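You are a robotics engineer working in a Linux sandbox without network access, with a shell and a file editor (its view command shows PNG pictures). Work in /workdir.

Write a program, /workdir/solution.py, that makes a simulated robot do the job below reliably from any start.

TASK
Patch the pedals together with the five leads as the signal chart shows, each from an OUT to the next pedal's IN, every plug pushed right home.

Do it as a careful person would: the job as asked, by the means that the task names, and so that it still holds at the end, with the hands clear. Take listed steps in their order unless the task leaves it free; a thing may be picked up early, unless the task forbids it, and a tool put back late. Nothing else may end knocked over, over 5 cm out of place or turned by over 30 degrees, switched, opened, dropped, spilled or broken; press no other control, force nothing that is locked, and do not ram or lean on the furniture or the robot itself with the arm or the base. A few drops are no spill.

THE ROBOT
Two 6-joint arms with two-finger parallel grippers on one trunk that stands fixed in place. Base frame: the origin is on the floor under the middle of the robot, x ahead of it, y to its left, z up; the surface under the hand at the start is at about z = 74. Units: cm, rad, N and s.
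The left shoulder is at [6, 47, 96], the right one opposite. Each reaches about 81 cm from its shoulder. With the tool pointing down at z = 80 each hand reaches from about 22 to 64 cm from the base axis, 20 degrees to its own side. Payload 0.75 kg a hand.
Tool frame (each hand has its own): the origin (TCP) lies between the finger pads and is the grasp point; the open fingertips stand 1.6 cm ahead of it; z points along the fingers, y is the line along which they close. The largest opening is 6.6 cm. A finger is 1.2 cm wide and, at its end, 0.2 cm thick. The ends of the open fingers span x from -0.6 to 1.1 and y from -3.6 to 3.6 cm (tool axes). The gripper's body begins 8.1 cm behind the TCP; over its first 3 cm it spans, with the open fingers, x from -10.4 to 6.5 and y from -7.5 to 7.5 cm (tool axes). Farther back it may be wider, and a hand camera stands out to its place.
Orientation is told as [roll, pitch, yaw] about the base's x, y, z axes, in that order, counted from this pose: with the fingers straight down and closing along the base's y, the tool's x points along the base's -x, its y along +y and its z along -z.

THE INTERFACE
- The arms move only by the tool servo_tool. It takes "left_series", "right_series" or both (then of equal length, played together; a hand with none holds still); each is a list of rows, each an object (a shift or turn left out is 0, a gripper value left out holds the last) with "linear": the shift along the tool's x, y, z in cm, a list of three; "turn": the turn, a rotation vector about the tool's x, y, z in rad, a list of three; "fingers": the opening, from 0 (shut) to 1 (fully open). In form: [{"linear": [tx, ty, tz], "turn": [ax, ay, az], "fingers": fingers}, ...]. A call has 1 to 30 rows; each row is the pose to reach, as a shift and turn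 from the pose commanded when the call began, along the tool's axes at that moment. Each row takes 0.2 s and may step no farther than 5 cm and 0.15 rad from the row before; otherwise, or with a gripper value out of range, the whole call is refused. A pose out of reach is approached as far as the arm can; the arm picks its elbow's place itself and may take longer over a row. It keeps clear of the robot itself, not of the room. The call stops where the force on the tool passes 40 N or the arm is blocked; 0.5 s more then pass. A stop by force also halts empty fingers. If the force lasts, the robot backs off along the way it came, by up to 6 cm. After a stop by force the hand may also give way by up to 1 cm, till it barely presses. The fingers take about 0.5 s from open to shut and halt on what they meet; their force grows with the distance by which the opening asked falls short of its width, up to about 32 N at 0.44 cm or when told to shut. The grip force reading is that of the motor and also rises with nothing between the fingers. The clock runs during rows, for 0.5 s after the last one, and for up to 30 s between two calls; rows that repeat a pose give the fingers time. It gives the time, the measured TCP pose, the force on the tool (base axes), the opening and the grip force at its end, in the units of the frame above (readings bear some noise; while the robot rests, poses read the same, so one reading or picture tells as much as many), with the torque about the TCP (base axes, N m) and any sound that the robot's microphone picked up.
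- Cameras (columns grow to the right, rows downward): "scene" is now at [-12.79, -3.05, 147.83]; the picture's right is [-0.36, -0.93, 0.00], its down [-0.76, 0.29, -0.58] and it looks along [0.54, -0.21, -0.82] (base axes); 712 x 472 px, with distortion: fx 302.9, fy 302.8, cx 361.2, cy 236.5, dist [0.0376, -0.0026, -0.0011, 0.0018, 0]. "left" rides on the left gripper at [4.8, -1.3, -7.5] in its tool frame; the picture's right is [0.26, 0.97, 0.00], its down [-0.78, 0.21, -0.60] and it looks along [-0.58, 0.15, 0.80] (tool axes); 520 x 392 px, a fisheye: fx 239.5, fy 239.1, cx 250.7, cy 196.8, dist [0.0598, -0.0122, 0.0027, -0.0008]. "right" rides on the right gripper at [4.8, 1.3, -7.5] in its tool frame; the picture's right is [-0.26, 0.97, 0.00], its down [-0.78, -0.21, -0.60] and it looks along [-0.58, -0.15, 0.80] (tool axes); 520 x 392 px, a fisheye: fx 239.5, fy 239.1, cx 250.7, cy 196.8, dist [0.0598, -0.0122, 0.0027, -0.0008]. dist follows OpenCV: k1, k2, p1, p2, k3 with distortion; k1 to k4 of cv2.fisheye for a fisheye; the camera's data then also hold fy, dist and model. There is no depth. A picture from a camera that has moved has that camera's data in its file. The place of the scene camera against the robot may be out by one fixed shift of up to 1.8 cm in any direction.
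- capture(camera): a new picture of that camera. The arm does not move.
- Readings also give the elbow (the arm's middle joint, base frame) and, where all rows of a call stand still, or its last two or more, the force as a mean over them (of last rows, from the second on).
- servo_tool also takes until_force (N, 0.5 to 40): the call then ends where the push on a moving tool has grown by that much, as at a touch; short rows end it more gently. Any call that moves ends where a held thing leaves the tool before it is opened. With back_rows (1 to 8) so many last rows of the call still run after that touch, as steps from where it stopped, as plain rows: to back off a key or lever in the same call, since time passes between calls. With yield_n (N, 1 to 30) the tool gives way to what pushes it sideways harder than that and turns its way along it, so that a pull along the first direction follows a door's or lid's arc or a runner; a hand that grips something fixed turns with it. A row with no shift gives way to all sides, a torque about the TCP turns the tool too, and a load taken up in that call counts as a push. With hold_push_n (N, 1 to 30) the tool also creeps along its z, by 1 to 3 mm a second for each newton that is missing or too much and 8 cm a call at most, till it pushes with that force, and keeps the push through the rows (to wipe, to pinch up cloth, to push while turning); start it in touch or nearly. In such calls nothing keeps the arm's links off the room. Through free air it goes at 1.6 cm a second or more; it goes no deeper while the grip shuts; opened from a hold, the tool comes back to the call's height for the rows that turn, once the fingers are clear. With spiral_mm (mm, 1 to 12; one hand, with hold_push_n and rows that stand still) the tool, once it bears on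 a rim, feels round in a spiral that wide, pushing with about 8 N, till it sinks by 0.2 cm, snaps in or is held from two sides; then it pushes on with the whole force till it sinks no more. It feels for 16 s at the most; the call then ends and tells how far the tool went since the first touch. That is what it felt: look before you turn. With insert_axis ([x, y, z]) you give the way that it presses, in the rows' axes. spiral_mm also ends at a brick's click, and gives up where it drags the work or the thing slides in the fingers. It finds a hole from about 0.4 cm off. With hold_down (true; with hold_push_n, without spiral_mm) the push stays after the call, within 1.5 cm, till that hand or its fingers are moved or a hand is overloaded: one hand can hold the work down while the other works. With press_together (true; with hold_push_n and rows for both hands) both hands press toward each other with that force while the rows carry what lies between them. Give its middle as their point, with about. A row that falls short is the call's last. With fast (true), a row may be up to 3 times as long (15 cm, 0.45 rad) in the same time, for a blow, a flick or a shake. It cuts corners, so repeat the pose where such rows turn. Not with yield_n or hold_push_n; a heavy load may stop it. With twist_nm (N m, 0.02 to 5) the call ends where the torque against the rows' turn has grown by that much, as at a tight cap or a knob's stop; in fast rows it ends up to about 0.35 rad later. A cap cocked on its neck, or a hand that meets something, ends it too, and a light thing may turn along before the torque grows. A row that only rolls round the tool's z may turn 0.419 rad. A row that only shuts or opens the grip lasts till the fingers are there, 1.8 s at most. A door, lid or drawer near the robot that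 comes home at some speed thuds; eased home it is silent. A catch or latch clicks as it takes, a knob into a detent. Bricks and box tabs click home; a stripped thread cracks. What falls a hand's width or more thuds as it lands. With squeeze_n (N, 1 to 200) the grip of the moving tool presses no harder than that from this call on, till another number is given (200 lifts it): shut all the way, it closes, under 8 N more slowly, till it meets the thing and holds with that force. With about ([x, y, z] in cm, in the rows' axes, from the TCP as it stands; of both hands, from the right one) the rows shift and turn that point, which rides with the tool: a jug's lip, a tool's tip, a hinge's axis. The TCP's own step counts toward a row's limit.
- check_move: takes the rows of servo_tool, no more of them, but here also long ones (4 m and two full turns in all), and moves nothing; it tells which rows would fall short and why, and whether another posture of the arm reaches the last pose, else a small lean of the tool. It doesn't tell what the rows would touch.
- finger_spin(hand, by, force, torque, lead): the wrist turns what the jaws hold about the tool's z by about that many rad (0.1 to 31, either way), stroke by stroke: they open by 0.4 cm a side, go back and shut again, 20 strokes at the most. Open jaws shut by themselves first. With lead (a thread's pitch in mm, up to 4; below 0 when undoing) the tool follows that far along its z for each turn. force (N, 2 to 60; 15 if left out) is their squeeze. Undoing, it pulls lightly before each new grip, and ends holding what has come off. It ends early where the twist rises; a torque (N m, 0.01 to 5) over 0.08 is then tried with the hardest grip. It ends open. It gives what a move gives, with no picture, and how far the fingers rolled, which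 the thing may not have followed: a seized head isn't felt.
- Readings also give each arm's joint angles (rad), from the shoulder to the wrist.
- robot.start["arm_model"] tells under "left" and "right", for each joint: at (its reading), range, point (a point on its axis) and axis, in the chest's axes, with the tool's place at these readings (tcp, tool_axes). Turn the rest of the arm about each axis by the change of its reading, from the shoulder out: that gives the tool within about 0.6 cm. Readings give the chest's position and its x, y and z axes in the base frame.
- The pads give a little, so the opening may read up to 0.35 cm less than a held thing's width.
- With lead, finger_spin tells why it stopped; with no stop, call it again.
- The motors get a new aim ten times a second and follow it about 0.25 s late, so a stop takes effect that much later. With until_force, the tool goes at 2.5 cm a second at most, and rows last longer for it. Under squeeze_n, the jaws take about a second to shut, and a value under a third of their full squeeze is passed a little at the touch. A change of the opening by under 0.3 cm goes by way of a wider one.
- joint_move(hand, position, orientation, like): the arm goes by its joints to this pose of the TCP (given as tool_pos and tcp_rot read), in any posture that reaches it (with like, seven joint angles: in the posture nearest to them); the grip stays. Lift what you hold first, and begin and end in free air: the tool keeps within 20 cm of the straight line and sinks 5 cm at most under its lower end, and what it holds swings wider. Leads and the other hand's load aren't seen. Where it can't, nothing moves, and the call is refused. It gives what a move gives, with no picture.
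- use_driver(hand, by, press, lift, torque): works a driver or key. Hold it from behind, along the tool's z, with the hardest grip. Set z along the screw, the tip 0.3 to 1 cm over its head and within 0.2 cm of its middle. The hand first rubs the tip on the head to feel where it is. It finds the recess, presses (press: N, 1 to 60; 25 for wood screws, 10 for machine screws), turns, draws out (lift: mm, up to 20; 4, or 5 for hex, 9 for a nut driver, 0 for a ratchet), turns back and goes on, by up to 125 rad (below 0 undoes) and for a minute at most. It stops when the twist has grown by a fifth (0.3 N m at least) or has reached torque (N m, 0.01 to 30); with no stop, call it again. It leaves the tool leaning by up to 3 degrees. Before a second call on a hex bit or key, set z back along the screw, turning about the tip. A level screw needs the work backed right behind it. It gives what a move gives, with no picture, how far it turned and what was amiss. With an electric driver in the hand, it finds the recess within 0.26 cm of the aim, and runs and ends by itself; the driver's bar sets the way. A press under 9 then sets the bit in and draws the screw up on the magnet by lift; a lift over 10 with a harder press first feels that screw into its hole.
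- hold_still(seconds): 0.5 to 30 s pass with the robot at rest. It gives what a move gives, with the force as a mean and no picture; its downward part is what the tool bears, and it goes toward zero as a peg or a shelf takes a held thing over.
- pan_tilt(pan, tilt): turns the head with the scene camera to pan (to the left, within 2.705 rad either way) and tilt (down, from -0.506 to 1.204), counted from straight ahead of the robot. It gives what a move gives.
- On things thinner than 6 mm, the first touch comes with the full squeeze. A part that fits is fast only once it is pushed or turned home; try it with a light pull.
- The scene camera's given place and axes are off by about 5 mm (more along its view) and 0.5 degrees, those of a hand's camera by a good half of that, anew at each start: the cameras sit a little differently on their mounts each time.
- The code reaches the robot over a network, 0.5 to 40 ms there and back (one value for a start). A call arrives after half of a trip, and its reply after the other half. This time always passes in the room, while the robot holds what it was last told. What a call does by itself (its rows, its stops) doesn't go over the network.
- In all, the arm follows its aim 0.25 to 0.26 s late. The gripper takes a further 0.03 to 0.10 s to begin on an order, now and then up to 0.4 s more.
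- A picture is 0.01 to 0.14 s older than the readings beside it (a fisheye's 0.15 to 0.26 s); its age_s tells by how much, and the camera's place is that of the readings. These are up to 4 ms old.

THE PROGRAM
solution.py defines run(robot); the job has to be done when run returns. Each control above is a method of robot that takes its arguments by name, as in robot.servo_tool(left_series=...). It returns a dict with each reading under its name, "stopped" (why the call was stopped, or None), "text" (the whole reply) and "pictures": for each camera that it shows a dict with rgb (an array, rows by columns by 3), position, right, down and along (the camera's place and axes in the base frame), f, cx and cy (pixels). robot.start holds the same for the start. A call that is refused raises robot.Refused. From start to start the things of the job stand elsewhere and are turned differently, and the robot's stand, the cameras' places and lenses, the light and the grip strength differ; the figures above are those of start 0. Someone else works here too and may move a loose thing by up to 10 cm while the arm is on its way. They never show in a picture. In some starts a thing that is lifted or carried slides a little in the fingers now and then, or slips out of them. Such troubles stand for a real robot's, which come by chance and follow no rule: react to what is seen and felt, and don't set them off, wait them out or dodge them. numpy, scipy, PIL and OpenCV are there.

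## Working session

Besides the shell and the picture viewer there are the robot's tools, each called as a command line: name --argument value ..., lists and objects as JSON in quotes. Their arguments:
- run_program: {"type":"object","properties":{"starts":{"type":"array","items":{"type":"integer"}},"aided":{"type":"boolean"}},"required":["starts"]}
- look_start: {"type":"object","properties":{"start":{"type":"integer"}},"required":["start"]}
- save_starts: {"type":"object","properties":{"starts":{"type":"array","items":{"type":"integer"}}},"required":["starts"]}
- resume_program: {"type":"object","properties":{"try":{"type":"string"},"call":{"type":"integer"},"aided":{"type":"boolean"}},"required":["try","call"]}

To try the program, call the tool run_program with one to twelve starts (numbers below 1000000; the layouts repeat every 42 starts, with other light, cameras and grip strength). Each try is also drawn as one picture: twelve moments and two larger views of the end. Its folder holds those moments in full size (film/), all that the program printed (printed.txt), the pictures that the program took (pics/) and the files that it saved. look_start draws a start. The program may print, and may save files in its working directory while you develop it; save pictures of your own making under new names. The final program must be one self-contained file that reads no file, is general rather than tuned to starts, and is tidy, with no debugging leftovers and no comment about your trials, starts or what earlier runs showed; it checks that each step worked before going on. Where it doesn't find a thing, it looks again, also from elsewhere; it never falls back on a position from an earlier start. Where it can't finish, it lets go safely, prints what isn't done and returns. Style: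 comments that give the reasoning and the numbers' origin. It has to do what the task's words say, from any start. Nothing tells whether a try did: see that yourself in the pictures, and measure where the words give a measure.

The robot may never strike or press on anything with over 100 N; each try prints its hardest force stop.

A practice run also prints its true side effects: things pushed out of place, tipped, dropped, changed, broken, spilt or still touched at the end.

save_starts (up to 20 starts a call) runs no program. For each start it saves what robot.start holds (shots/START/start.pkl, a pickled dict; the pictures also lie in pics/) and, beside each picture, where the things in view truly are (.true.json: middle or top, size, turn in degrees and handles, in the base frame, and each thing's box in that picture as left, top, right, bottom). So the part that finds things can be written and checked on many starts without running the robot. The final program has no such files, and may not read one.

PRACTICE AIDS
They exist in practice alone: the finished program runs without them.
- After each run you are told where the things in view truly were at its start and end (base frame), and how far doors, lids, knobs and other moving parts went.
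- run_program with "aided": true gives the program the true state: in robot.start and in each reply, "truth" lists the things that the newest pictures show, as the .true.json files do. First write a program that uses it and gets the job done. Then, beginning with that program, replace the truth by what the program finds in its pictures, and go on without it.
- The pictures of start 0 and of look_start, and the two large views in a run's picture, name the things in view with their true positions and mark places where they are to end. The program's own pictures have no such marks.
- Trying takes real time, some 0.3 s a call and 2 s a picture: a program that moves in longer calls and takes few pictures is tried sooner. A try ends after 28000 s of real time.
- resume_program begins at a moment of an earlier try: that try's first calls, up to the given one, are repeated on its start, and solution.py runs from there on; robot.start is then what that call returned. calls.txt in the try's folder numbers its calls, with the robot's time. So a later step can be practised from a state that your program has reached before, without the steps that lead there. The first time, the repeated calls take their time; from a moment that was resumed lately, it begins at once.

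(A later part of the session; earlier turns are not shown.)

run_program --starts '[432,433,434,435,436,437,438,439,440,441,442,443]'

```text
start 432: the program ran to its end; ended at 881 s after 581 calls; force stops 4, the hardest at 40 N; side effects: none; picture: runs/037_start432/film.png
truly, at the start (base frame, cm): red patch lead middle [23.5, 17.8, 74.3]; red plug middle [33.1, 25.2, 74.6], turned -65.0 degrees; red plug middle [35.3, 20.4, 74.6], turned -65.0 degrees; yellow patch lead middle [20.5, 5.4, 74.5]; yellow plug middle [31.0, 11.6, 74.6], turned -69.0 degrees; yellow plug middle [32.2, 7.4, 74.7], turned -69.0 degrees; blue patch lead middle [23.3, 1.8, 74.3]; blue plug middle [35.6, 1.9, 74.6], turned -101.0 degrees; blue plug middle [34.1, -3.0, 74.6], turned -99.0 degrees; white patch lead middle [24.9, -12.4, 74.3]; white plug middle [36.9, -11.3, 74.6], turned -97.0 degrees; white plug middle [36.3, -16.4, 74.6], turned -97.0 degrees; green patch lead middle [22.1, -35.6, 74.3]; green plug middle [33.3, -31.1, 74.6], turned -80.0 degrees; green plug middle [34.2, -36.3, 74.6], turned -80.0 degrees; pedalboard middle [49.6, -2.7, 78.5], turned -90.0 degrees
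truly, at the end (base frame, cm): red patch lead middle [32.0, 10.9, 77.2]; red plug middle [43.1, 18.4, 78.6], turned -89.0 degrees; red plug middle [43.1, 3.7, 78.6], turned -90.0 degrees; yellow patch lead middle [32.2, 2.0, 76.9]; yellow plug middle [43.1, 9.2, 78.6], turned -89.0 degrees; yellow plug middle [43.2, -5.5, 78.6], turned -90.0 degrees; blue patch lead middle [32.0, 6.5, 76.5]; blue plug middle [43.1, 12.9, 78.6], turned -90.0 degrees; blue plug middle [43.2, 0.1, 78.6], turned -90.0 degrees; white patch lead middle [32.1, -16.6, 77.0]; white plug middle [43.2, -9.1, 78.6], turned -90.0 degrees; white plug middle [43.2, -23.9, 78.6], turned -90.0 degrees; green patch lead middle [31.9, -21.1, 77.1]; green plug middle [43.2, -14.7, 78.6], turned -90.0 degrees; green plug middle [43.2, -27.5, 78.6], turned -90.0 degrees; scrap tray middle [31.5, 75.3, 75.5], turned -90.0 degrees
All five leads are patched, and every plug was seen right home.

start 433: the program ran to its end; ended at 845 s after 560 calls; force stops 2, the hardest at 40 N; side effects: none; picture: runs/037_start433/film.png
truly, at the start (base frame, cm): red patch lead middle [24.4, 17.5, 74.3]; red plug middle [32.9, 26.1, 74.6], turned -57.0 degrees; red plug middle [35.7, 21.8, 74.6], turned -57.0 degrees; yellow patch lead middle [19.1, 5.1, 74.5]; yellow plug middle [29.7, 11.1, 74.6], turned -73.0 degrees; yellow plug middle [31.0, 6.0, 74.6], turned -73.0 degrees; blue patch lead middle [22.3, -1.2, 74.5]; blue plug middle [34.1, -1.4, 74.6], turned -104.0 degrees; blue plug middle [33.5, -6.6, 74.6], turned -105.0 degrees; white patch lead middle [22.3, -18.0, 74.3]; white plug middle [34.0, -15.4, 74.6], turned -88.0 degrees; white plug middle [34.2, -20.6, 74.6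], turned -88.0 degrees; green patch lead middle [13.2, -22.8, 74.2]; green plug middle [25.2, -22.0, 74.6], turned -98.0 degrees; green plug middle [24.5, -27.2, 74.6], turned -98.0 degrees; pedalboard middle [50.3, 0.9, 78.5], turned -91.0 degrees
truly, at the end (base frame, cm): red patch lead middle [32.9, 14.9, 77.1]; red plug middle [44.1, 22.2, 78.6], turned -90.0 degrees; red plug middle [44.0, 7.4, 78.6], turned -91.0 degrees; yellow patch lead middle [34.2, 10.9, 77.1]; yellow plug middle [43.9, 3.8, 78.6], turned -91.0 degrees; yellow plug middle [44.1, 16.6, 78.6], turned -90.0 degrees; blue patch lead middle [33.1, 5.8, 76.4]; blue plug middle [44.0, 13.0, 78.6], turned -90.0 degrees; blue plug middle [43.9, -1.8, 78.6], turned -91.0 degrees; white patch lead middle [32.6, -12.5, 77.1]; white plug middle [43.8, -5.4, 78.6], turned -90.0 degrees; white plug middle [43.6, -20.2, 78.6], turned -91.0 degrees; green patch lead middle [32.3, -17.1, 77.9]; green plug middle [43.8, -11.0, 78.6], turned -90.0 degrees; green plug middle [43.6, -23.8, 78.6], turned -90.0 degrees; scrap tray middle [31.5, 80.3, 75.5], turned -90.0 degrees
All five leads are patched, and every plug was seen right home.

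start 434: the program ran to its end; ended at 739 s after 513 calls; force stops 0; side effects: none; picture: runs/037_start434/film.png
truly, at the start (base frame, cm): red patch lead middle [19.3, 37.4, 74.3]; red plug middle [31.4, 37.1, 74.6], turned -104.0 degrees; red plug middle [30.2, 32.0, 74.6], turned -104.0 degrees; yellow patch lead middle [21.2, 16.8, 74.3]; yellow plug middle [30.3, 24.7, 74.6], turned -62.0 degrees; yellow plug middle [32.8, 20.1, 74.6], turned -62.0 degrees; blue patch lead middle [23.1, 8.2, 74.3]; blue plug middle [35.2, 7.7, 74.6], turned -104.0 degrees; blue plug middle [33.9, 2.7, 74.6], turned -104.0 degrees; white patch lead middle [25.3, -3.6, 74.3]; white plug middle [37.3, -4.2, 74.6], turned -105.0 degrees; white plug middle [36.0, -9.2, 74.6], turned -105.0 degrees; green patch lead middle [26.1, -23.5, 74.3]; green plug middle [36.4, -17.4, 74.6], turned -72.0 degrees; green plug middle [38.1, -22.3, 74.6], turned -72.0 degrees; pedalboard middle [51.9, 5.5, 78.5], turned -91.0 degrees
truly, at the end (base frame, cm): red patch lead middle [34.6, 19.6, 77.2]; red plug middle [45.9, 26.8, 78.6], turned -91.0 degrees; red plug middle [45.6, 12.0, 78.6], turned -91.0 degrees; yellow patch lead middle [34.6, 15.0, 76.5]; yellow plug middle [45.7, 21.2, 78.6], turned -91.0 degrees; yellow plug middle [45.5, 8.4, 78.6], turned -91.0 degrees; blue patch lead middle [34.5, 10.5, 76.7]; blue plug middle [45.7, 17.6, 78.6], turned -91.0 degrees; blue plug middle [45.4, 2.8, 78.6], turned -92.0 degrees; white patch lead middle [34.1, -7.8, 77.0]; white plug middle [45.3, -0.8, 78.6], turned -91.0 degrees; white plug middle [45.0, -15.5, 78.6], turned -91.0 degrees; green patch lead middle [33.7, -12.5, 77.1]; green plug middle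 [45.2, -6.4, 78.6], turned -91.0 degrees; green plug middle [44.9, -19.1, 78.6], turned -92.0 degrees; valve holder middle [36.5, -75.4, 75.3], turned -90.0 degrees
All five leads are patched, and every plug was seen right home.

start 435: the program ran to its end; ended at 705 s after 493 calls; force stops 0; side effects: none; picture: runs/037_start435/film.png
truly, at the start (base frame, cm): red patch lead middle [31.9, 40.9, 74.3]; red plug middle [43.4, 37.2, 74.6], turned -120.0 degrees; red plug middle [40.8, 32.7, 74.6], turned -120.0 degrees; yellow patch lead middle [30.3, 18.4, 74.3]; yellow plug middle [41.2, 23.6, 74.6], turned -77.0 degrees; yellow plug middle [42.4, 18.5, 74.6], turned -77.0 degrees; blue patch lead middle [28.7, 6.6, 74.3]; blue plug middle [39.5, 12.2, 74.6], turned -75.0 degrees; blue plug middle [40.8, 7.1, 74.6], turned -75.0 degrees; white patch lead middle [29.1, -17.8, 74.3]; white plug middle [37.5, -9.2, 74.6], turned -57.0 degrees; white plug middle [40.4, -13.5, 74.6], turned -56.0 degrees; green patch lead middle [44.1, -29.4, 74.3]; green plug middle [56.1, -28.1, 74.6], turned -96.0 degrees; green plug middle [55.6, -33.3, 74.6], turned -96.0 degrees; pedalboard middle [56.6, 9.3, 78.5], turned -89.0 degrees
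truly, at the end (base frame, cm): red patch lead middle [39.8, 18.2, 77.4]; red plug middle [50.0, 11.9, 78.6], turned -89.0 degrees; red plug middle [49.9, 24.7, 78.6], turned -89.0 degrees; yellow patch lead middle [39.0, 22.8, 76.5]; yellow plug middle [49.8, 30.3, 78.6], turned -89.0 degrees; yellow plug middle [50.0, 15.6, 78.6], turned -89.0 degrees; blue patch lead middle [38.9, 13.6, 77.1]; blue plug middle [49.9, 21.1, 78.6], turned -89.0 degrees; blue plug middle [50.2, 6.4, 78.6], turned -89.0 degrees; white patch lead middle [39.3, -4.7, 77.2]; white plug middle [50.2, 2.7, 78.6], turned -88.0 degrees; white plug middle [50.5, -12.0, 78.6], turned -89.0 degrees; green patch lead middle [39.1, -9.3, 77.2]; green plug middle [50.3, -2.8, 78.6], turned -89.0 degrees; green plug middle [50.5, -15.6, 78.6], turned -89.0 degrees; valve holder middle [41.5, -80.4, 75.3], turned -90.0 degrees
All five leads are patched, and every plug was seen right home.

start 436: the program ran to its end; ended at 744 s after 506 calls; force stops 7, the hardest at 40 N; side effects: none; picture: runs/037_start436/film.png
truly, at the start (base frame, cm): red patch lead middle [27.0, 24.8, 74.3]; red plug middle [35.6, 33.2, 74.6], turned -58.0 degrees; red plug middle [38.4, 28.8, 74.6], turned -58.0 degrees; yellow patch lead middle [27.6, 17.3, 74.3]; yellow plug middle [38.6, 22.2, 74.6], turned -79.0 degrees; yellow plug middle [39.6, 17.1, 74.6], turned -79.0 degrees; blue patch lead middle [31.2, 8.7, 74.3]; blue plug middle [42.8, 5.3, 74.6], turned -119.0 degrees; blue plug middle [40.3, 0.7, 74.6], turned -119.0 degrees; white patch lead middle [29.7, -10.8, 74.3]; white plug middle [41.3, -10.9, 74.6], turned -96.0 degrees; white plug middle [40.8, -16.1,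 74.6], turned -96.0 degrees; green patch lead middle [21.7, -23.6, 74.3]; green plug middle [31.3, -16.4, 74.6], turned -65.0 degrees; green plug middle [33.5, -21.1, 74.6], turned -65.0 degrees; pedalboard middle [56.2, 9.2, 78.5], turned -93.0 degrees
truly, at the end (base frame, cm): red patch lead middle [39.4, 23.9, 77.3]; red plug middle [51.0, 30.7, 78.6], turned -93.0 degrees; red plug middle [50.2, 16.0, 78.6], turned -93.0 degrees; yellow patch lead middle [39.1, 19.4, 76.9]; yellow plug middle [50.7, 25.1, 78.6], turned -93.0 degrees; yellow plug middle [50.0, 12.4, 78.6], turned -93.0 degrees; blue patch lead middle [38.9, 14.9, 77.1]; blue plug middle [50.5, 21.5, 78.6], turned -93.0 degrees; blue plug middle [49.7, 6.8, 78.6], turned -94.0 degrees; white patch lead middle [38.1, -2.7, 77.6]; white plug middle [49.5, 3.2, 78.6], turned -93.0 degrees; white plug middle [48.6, -11.6, 78.6], turned -93.0 degrees; green patch lead middle [37.5, -8.0, 77.2]; green plug middle [49.1, -2.4, 78.6], turned -93.0 degrees; green plug middle [48.4, -15.2, 78.6], turned -94.0 degrees; valve holder middle [41.5, -80.4, 75.3], turned -90.0 degrees
All five leads are patched, and every plug was seen right home.

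start 437: the program ran to its end; ended at 745 s after 505 calls; force stops 0; side effects: none; picture: runs/037_start437/film.png
truly, at the start (base frame, cm): red patch lead middle [25.5, 36.8, 74.3]; red plug middle [37.0, 33.2, 74.6], turned -120.0 degrees; red plug middle [34.4, 28.7, 74.6], turned -120.0 degrees; yellow patch lead middle [20.2, 5.8, 74.3]; yellow plug middle [30.8, 11.5, 74.6], turned -74.0 degrees; yellow plug middle [32.3, 6.5, 74.6], turned -74.0 degrees; blue patch lead middle [20.6, -2.7, 74.3]; blue plug middle [32.6, -1.2, 74.6], turned -95.0 degrees; blue plug middle [32.1, -6.4, 74.6], turned -95.0 degrees; white patch lead middle [24.1, -7.7, 74.5]; white plug middle [35.4, -12.0, 74.6], turned -123.0 degrees; white plug middle [32.5, -16.4, 74.6], turned -123.0 degrees; green patch lead middle [25.0, -32.6, 74.3]; green plug middle [36.8, -29.8, 74.6], turned -89.0 degrees; green plug middle [36.9, -35.0, 74.6], turned -89.0 degrees; pedalboard middle [50.1, -1.0, 78.5], turned -86.0 degrees
truly, at the end (base frame, cm): red patch lead middle [31.8, 11.5, 76.8]; red plug middle [42.3, 19.7, 78.6], turned -86.0 degrees; red plug middle [43.3, 5.0, 78.6], turned -87.0 degrees; yellow patch lead middle [31.9, 7.0, 76.7]; yellow plug middle [42.7, 14.1, 78.6], turned -86.0 degrees; yellow plug middle [43.5, 1.4, 78.6], turned -87.0 degrees; blue patch lead middle [32.3, 2.7, 77.1]; blue plug middle [42.9, 10.6, 78.6], turned -86.0 degrees; blue plug middle [43.9, -4.2, 78.6], turned -87.0 degrees; white patch lead middle [35.0, -15.8, 77.1]; white plug middle [44.1, -7.8, 78.6], turned 94.0 degrees; white plug middle [45.0, -22.6, 78.6], turned 94.0 degrees; green patch lead middle [33.6, -20.5, 77.1]; green plug middle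 [44.4, -13.4, 78.6], turned -86.0 degrees; green plug middle [45.2, -26.2, 78.6], turned -87.0 degrees; scrap tray middle [31.5, 80.3, 75.5], turned -90.0 degrees
All five leads are patched, and every plug was seen right home.

start 438: the program ran to its end; ended at 933 s after 648 calls; force stops 13, the hardest at 40 N; side effects: none; picture: runs/037_start438/film.png
truly, at the start (base frame, cm): red patch lead middle [44.7, 43.1, 74.3]; red plug middle [56.7, 42.0, 74.6], turned -108.0 degrees; red plug middle [55.1, 37.0, 74.6], turned -108.0 degrees; yellow patch lead middle [33.8, 31.1, 74.3]; yellow plug middle [45.3, 27.3, 74.6], turned -121.0 degrees; yellow plug middle [42.6, 22.8, 74.6], turned -121.0 degrees; blue patch lead middle [32.7, 10.0, 74.3]; blue plug middle [44.8, 8.6, 74.6], turned -109.0 degrees; blue plug middle [43.1, 3.7, 74.6], turned -109.0 degrees; white patch lead middle [27.2, -12.0, 74.3]; white plug middle [39.2, -10.7, 74.6], turned -96.0 degrees; white plug middle [38.7, -15.9, 74.6], turned -96.0 degrees; green patch lead middle [30.9, -30.7, 74.3]; green plug middle [41.7, -25.5, 74.6], turned -77.0 degrees; green plug middle [42.9, -30.6, 74.6], turned -77.0 degrees; pedalboard middle [56.9, 0.6, 78.5], turned -90.0 degrees
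truly, at the end (base frame, cm): red patch lead middle [39.5, 14.3, 77.0]; red plug middle [50.6, 21.8, 78.6], turned -90.0 degrees; red plug middle [50.6, 7.0, 78.6], turned -90.0 degrees; yellow patch lead middle [39.4, 9.7, 77.0]; yellow plug middle [50.6, 16.2, 78.6], turned -90.0 degrees; yellow plug middle [50.5, 3.5, 78.6], turned -91.0 degrees; blue patch lead middle [39.5, 5.3, 77.0]; blue plug middle [50.6, 12.6, 78.6], turned -90.0 degrees; blue plug middle [50.5, -2.1, 78.6], turned -91.0 degrees; white patch lead middle [39.4, -13.1, 77.1]; white plug middle [50.5, -5.8, 78.6], turned -90.0 degrees; white plug middle [50.4, -20.5, 78.6], turned -91.0 degrees; green patch lead middle [39.1, -17.7, 77.2]; green plug middle [50.5, -11.4, 78.6], turned -90.0 degrees; green plug middle [50.3, -24.1, 78.6], turned -91.0 degrees
All five leads are patched, and every plug was seen right home.

start 439: the program ran to its end; ended at 709 s after 493 calls; force stops 9, the hardest at 40 N; side effects: none; picture: runs/037_start439/film.png
truly, at the start (base frame, cm): red patch lead middle [44.6, 36.0, 74.3]; red plug middle [56.6, 37.8, 74.6], turned -94.0 degrees; red plug middle [56.2, 32.6, 74.6], turned -94.0 degrees; yellow patch lead middle [34.2, 20.7, 74.3]; yellow plug middle [45.9, 23.5, 74.6], turned -89.0 degrees; yellow plug middle [46.0, 18.3, 74.6], turned -89.0 degrees; blue patch lead middle [33.2, -5.1, 74.3]; blue plug middle [42.4, 2.7, 74.6], turned -62.0 degrees; blue plug middle [44.9, -1.9, 74.6], turned -62.0 degrees; white patch lead middle [33.7, -13.4, 74.3]; white plug middle [44.8, -8.7, 74.6], turned -79.0 degrees; white plug middle [45.7, -13.8, 74.6], turned -79.0 degrees; green patch lead middle [32.2, -30.1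, 74.3]; green plug middle [42.2, -23.4, 74.6], turned -68.0 degrees; green plug middle [44.1, -28.2, 74.6], turned -68.0 degrees; pedalboard middle [58.9, 0.3, 78.5], turned -89.0 degrees
truly, at the end (base frame, cm): red patch lead middle [41.0, 13.6, 77.2]; red plug middle [51.9, 21.3, 78.6], turned -88.0 degrees; red plug middle [52.3, 6.5, 78.6], turned -89.0 degrees; yellow patch lead middle [41.0, 9.0, 77.1]; yellow plug middle [52.1, 15.7, 78.6], turned -89.0 degrees; yellow plug middle [52.4, 2.9, 78.6], turned -89.0 degrees; blue patch lead middle [41.2, 4.4, 77.2]; blue plug middle [52.1, 12.1, 78.6], turned -88.0 degrees; blue plug middle [52.5, -2.6, 78.6], turned -89.0 degrees; white patch lead middle [41.6, -13.9, 77.2]; white plug middle [52.5, -6.3, 78.6], turned -88.0 degrees; white plug middle [52.8, -21.0, 78.6], turned -89.0 degrees; green patch lead middle [41.5, -18.4, 77.2]; green plug middle [52.7, -11.9, 78.6], turned -89.0 degrees; green plug middle [53.0, -24.6, 78.6], turned -90.0 degrees
All five leads are patched, and every plug was seen right home.

start 440: the program ran to its end; ended at 745 s after 505 calls; force stops 6, the hardest at 40 N; side effects: none; picture: runs/037_start440/film.png
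truly, at the start (base frame, cm): red patch lead middle [30.4, 30.6, 74.3]; red plug middle [39.9, 38.1, 74.6], turned -65.0 degrees; red plug middle [42.2, 33.4, 74.6], turned -64.0 degrees; yellow patch lead middle [32.7, 21.3, 74.3]; yellow plug middle [44.4, 24.2, 74.6], turned -89.0 degrees; yellow plug middle [44.5, 19.0, 74.6], turned -88.0 degrees; blue patch lead middle [28.3, -0.4, 74.5]; blue plug middle [40.2, 2.7, 74.6], turned -87.0 degrees; blue plug middle [40.1, -2.0, 74.6], turned -85.0 degrees; white patch lead middle [34.2, -3.5, 74.7]; white plug middle [44.1, -8.3, 74.7], turned 72.0 degrees; white plug middle [42.5, -11.9, 74.7], turned 38.0 degrees; green patch lead middle [22.1, -20.7, 74.3]; green plug middle [33.8, -17.8, 74.6], turned -88.0 degrees; green plug middle [34.0, -23.0, 74.6], turned -88.0 degrees; pedalboard middle [57.0, 2.0, 78.5], turned -92.0 degrees
truly, at the end (base frame, cm): red patch lead middle [39.8, 16.2, 77.2]; red plug middle [51.1, 23.4, 78.6], turned -91.0 degrees; red plug middle [50.7, 8.6, 78.6], turned -92.0 degrees; yellow patch lead middle [39.5, 11.7, 77.1]; yellow plug middle [51.0, 17.8, 78.6], turned -91.0 degrees; yellow plug middle [50.6, 5.0, 78.6], turned -92.0 degrees; blue patch lead middle [39.8, 7.1, 76.5]; blue plug middle [50.9, 14.2, 78.6], turned -91.0 degrees; blue plug middle [50.4, -0.6, 78.6], turned -92.0 degrees; white patch lead middle [40.2, -11.4, 77.8]; white plug middle [50.3, -4.2, 78.6], turned 90.0 degrees; white plug middle [49.9, -19.0, 78.6], turned 88.0 degrees; green patch lead middle [38.8, -15.3, 77.0]; green plug middle [50.2, -9.8, 78.6], turned -92.0 degrees; green plug middle [49.8, -22.6, 78.6], turned -92.0 degrees
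All five leads are patched, and every plug was seen right home.

start 441: the program ran to its end; ended at 683 s after 480 calls; force stops 0; side effects: none; picture: runs/037_start441/film.png
truly, at the start (base frame, cm): red patch lead middle [27.2, 18.7, 74.3]; red plug middle [38.9, 21.6, 74.6], turned -89.0 degrees; red plug middle [39.1, 16.4, 74.6], turned -89.0 degrees; yellow patch lead middle [29.4, 8.6, 74.3]; yellow plug middle [40.9, 12.3, 74.6], turned -85.0 degrees; yellow plug middle [41.4, 7.1, 74.6], turned -85.0 degrees; blue patch lead middle [28.2, -5.1, 74.3]; blue plug middle [40.3, -5.1, 74.6], turned -102.0 degrees; blue plug middle [39.2, -10.1, 74.6], turned -102.0 degrees; white patch lead middle [26.5, -22.9, 74.3]; white plug middle [37.1, -17.2, 74.6], turned -74.0 degrees; white plug middle [38.5, -22.2, 74.6], turned -74.0 degrees; green patch lead middle [21.1, -34.2, 74.3]; green plug middle [31.7, -28.5, 74.6], turned -74.0 degrees; green plug middle [33.2, -33.5, 74.6], turned -74.0 degrees; pedalboard middle [56.6, -3.8, 78.5], turned -87.0 degrees
truly, at the end (base frame, cm): red patch lead middle [38.4, 9.0, 77.4]; red plug middle [49.2, 17.0, 78.6], turned -87.0 degrees; red plug middle [49.8, 2.3, 78.6], turned -88.0 degrees; yellow patch lead middle [38.5, 4.5, 76.8]; yellow plug middle [49.4, 11.5, 78.6], turned -87.0 degrees; yellow plug middle [50.0, -1.3, 78.6], turned -88.0 degrees; blue patch lead middle [38.8, 0.1, 77.1]; blue plug middle [49.6, 7.9, 78.6], turned -87.0 degrees; blue plug middle [50.2, -6.9, 78.6], turned -88.0 degrees; white patch lead middle [39.7, -18.4, 77.1]; white plug middle [50.4, -10.5, 78.6], turned -87.0 degrees; white plug middle [51.0, -25.3, 78.6], turned -88.0 degrees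; green patch lead middle [39.6, -23.0, 77.2]; green plug middle [50.6, -16.1, 78.6], turned -87.0 degrees; green plug middle [51.2, -28.9, 78.6], turned -88.0 degrees; scrap tray middle [36.5, 75.3, 75.5], turned -90.0 degrees
All five leads are patched, and every plug was seen right home.

start 442: the program ran to its end; ended at 764 s after 504 calls; force stops 4, the hardest at 40 N; side effects: none; picture: runs/037_start442/film.png
truly, at the start (base frame, cm): red patch lead middle [31.6, 35.0, 74.3]; red plug middle [43.4, 37.6, 74.6], turned -90.0 degrees; red plug middle [43.4, 32.4, 74.6], turned -90.0 degrees; yellow patch lead middle [29.8, 14.2, 74.3]; yellow plug middle [41.6, 16.6, 74.6], turned -91.0 degrees; yellow plug middle [41.5, 11.4, 74.6], turned -91.0 degrees; blue patch lead middle [28.1, -1.1, 74.5]; blue plug middle [40.1, 1.7, 74.6], turned -88.0 degrees; blue plug middle [39.7, -2.6, 74.6], turned -84.0 degrees; white patch lead middle [27.3, -7.0, 74.5]; white plug middle [39.2, -7.4, 74.6], turned -104.0 degrees; white plug middle [38.2, -12.5, 74.6], turned -103.0 degrees; green patch lead middle [21.0, -25.3, 74.3]; green plug middle [31.2, -18.9, 74.6], turned -70.0 degrees; green plug middle [33.0, -23.7, 74.6], turned -70.0 degrees; pedalboard middle [55.5, 1.1, 78.5], turned -88.0 degrees
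truly, at the end (base frame, cm): red patch lead middle [37.4, 14.1, 76.9]; red plug middle [48.1, 22.0, 78.6], turned -87.0 degrees; red plug middle [48.8, 7.2, 78.6], turned -88.0 degrees; yellow patch lead middle [37.5, 9.5, 76.8]; yellow plug middle [48.4, 16.4, 78.6], turned -87.0 degrees; yellow plug middle [48.9, 3.6, 78.6], turned -88.0 degrees; blue patch lead middle [37.7, 5.0, 77.3]; blue plug middle [48.5, 12.8, 78.6], turned -87.0 degrees; blue plug middle [49.2, -2.0, 78.6], turned -87.0 degrees; white patch lead middle [38.8, -13.5, 76.4]; white plug middle [49.3, -5.6, 78.6], turned -87.0 degrees; white plug middle [50.0, -20.3, 78.6], turned -88.0 degrees; green patch lead middle [38.6, -17.8, 77.1]; green plug middle [49.6, -11.2, 78.6], turned -87.0 degrees; green plug middle [50.1, -23.9, 78.6], turned -88.0 degrees; valve holder middle [41.5, -80.4, 75.3], turned -90.0 degrees
All five leads are patched, and every plug was seen right home.

start 443: the program ran to its end; ended at 769 s after 512 calls; force stops 4, the hardest at 40 N; side effects: none; picture: runs/037_start443/film.png
truly, at the start (base frame, cm): red patch lead middle [23.1, 24.1, 74.3]; red plug middle [31.4, 32.9, 74.6], turned -56.0 degrees; red plug middle [34.4, 28.6, 74.6], turned -56.0 degrees; yellow patch lead middle [27.1, 11.4, 74.3]; yellow plug middle [38.2, 16.1, 74.6], turned -80.0 degrees; yellow plug middle [39.2, 11.0, 74.6], turned -80.0 degrees; blue patch lead middle [26.1, 2.5, 74.5]; blue plug middle [38.2, 5.1, 74.6], turned -89.0 degrees; blue plug middle [37.8, -0.2, 74.6], turned -90.0 degrees; white patch lead middle [30.6, -3.5, 74.3]; white plug middle [42.4, -4.0, 74.6], turned -106.0 degrees; white plug middle [41.6, -9.0, 74.6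], turned -106.0 degrees; green patch lead middle [21.4, -21.9, 74.3]; green plug middle [32.9, -18.3, 74.6], turned -85.0 degrees; green plug middle [33.4, -23.5, 74.6], turned -85.0 degrees; pedalboard middle [55.3, 4.0, 78.5], turned -92.0 degrees
truly, at the end (base frame, cm): red patch lead middle [38.4, 18.4, 77.1]; red plug middle [49.7, 25.4, 78.6], turned -92.0 degrees; red plug middle [49.2, 10.7, 78.6], turned -92.0 degrees; yellow patch lead middle [38.2, 13.8, 76.7]; yellow plug middle [49.5, 19.8, 78.6], turned -92.0 degrees; yellow plug middle [49.1, 7.1, 78.6], turned -92.0 degrees; blue patch lead middle [38.1, 9.3, 77.0]; blue plug middle [49.4, 16.2, 78.6], turned -92.0 degrees; blue plug middle [48.9, 1.5, 78.6], turned -92.0 degrees; white patch lead middle [37.6, -9.2, 76.8]; white plug middle [48.8, -2.2, 78.6], turned -91.0 degrees; white plug middle [48.3, -16.9, 78.6], turned -92.0 degrees; green patch lead middle [37.1, -13.6, 77.0]; green plug middle [48.6, -7.7, 78.6], turned -92.0 degrees; green plug middle [48.1, -20.5, 78.6], turned -92.0 degrees
All five leads are patched, and every plug was seen right home.
```

```bash
cd /workdir && md5sum solution.py && wc -l solution.py && ls runs | tail -30
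```

```text
5488444664861bf1fff2071c7725b5fc  solution.py
1760 solution.py
035_start397
035_start398
035_start403
035_start409
035_start415
035_start417
036_start420
036_start421
036_start422
036_start423
036_start424
036_start425
036_start426
036_start427
036_start428
036_start429
036_start430
036_start431
037_start432
037_start433
037_start434
037_start435
037_start436
037_start437
037_start438
037_start439
037_start440
037_start441
037_start442
037_start443
```

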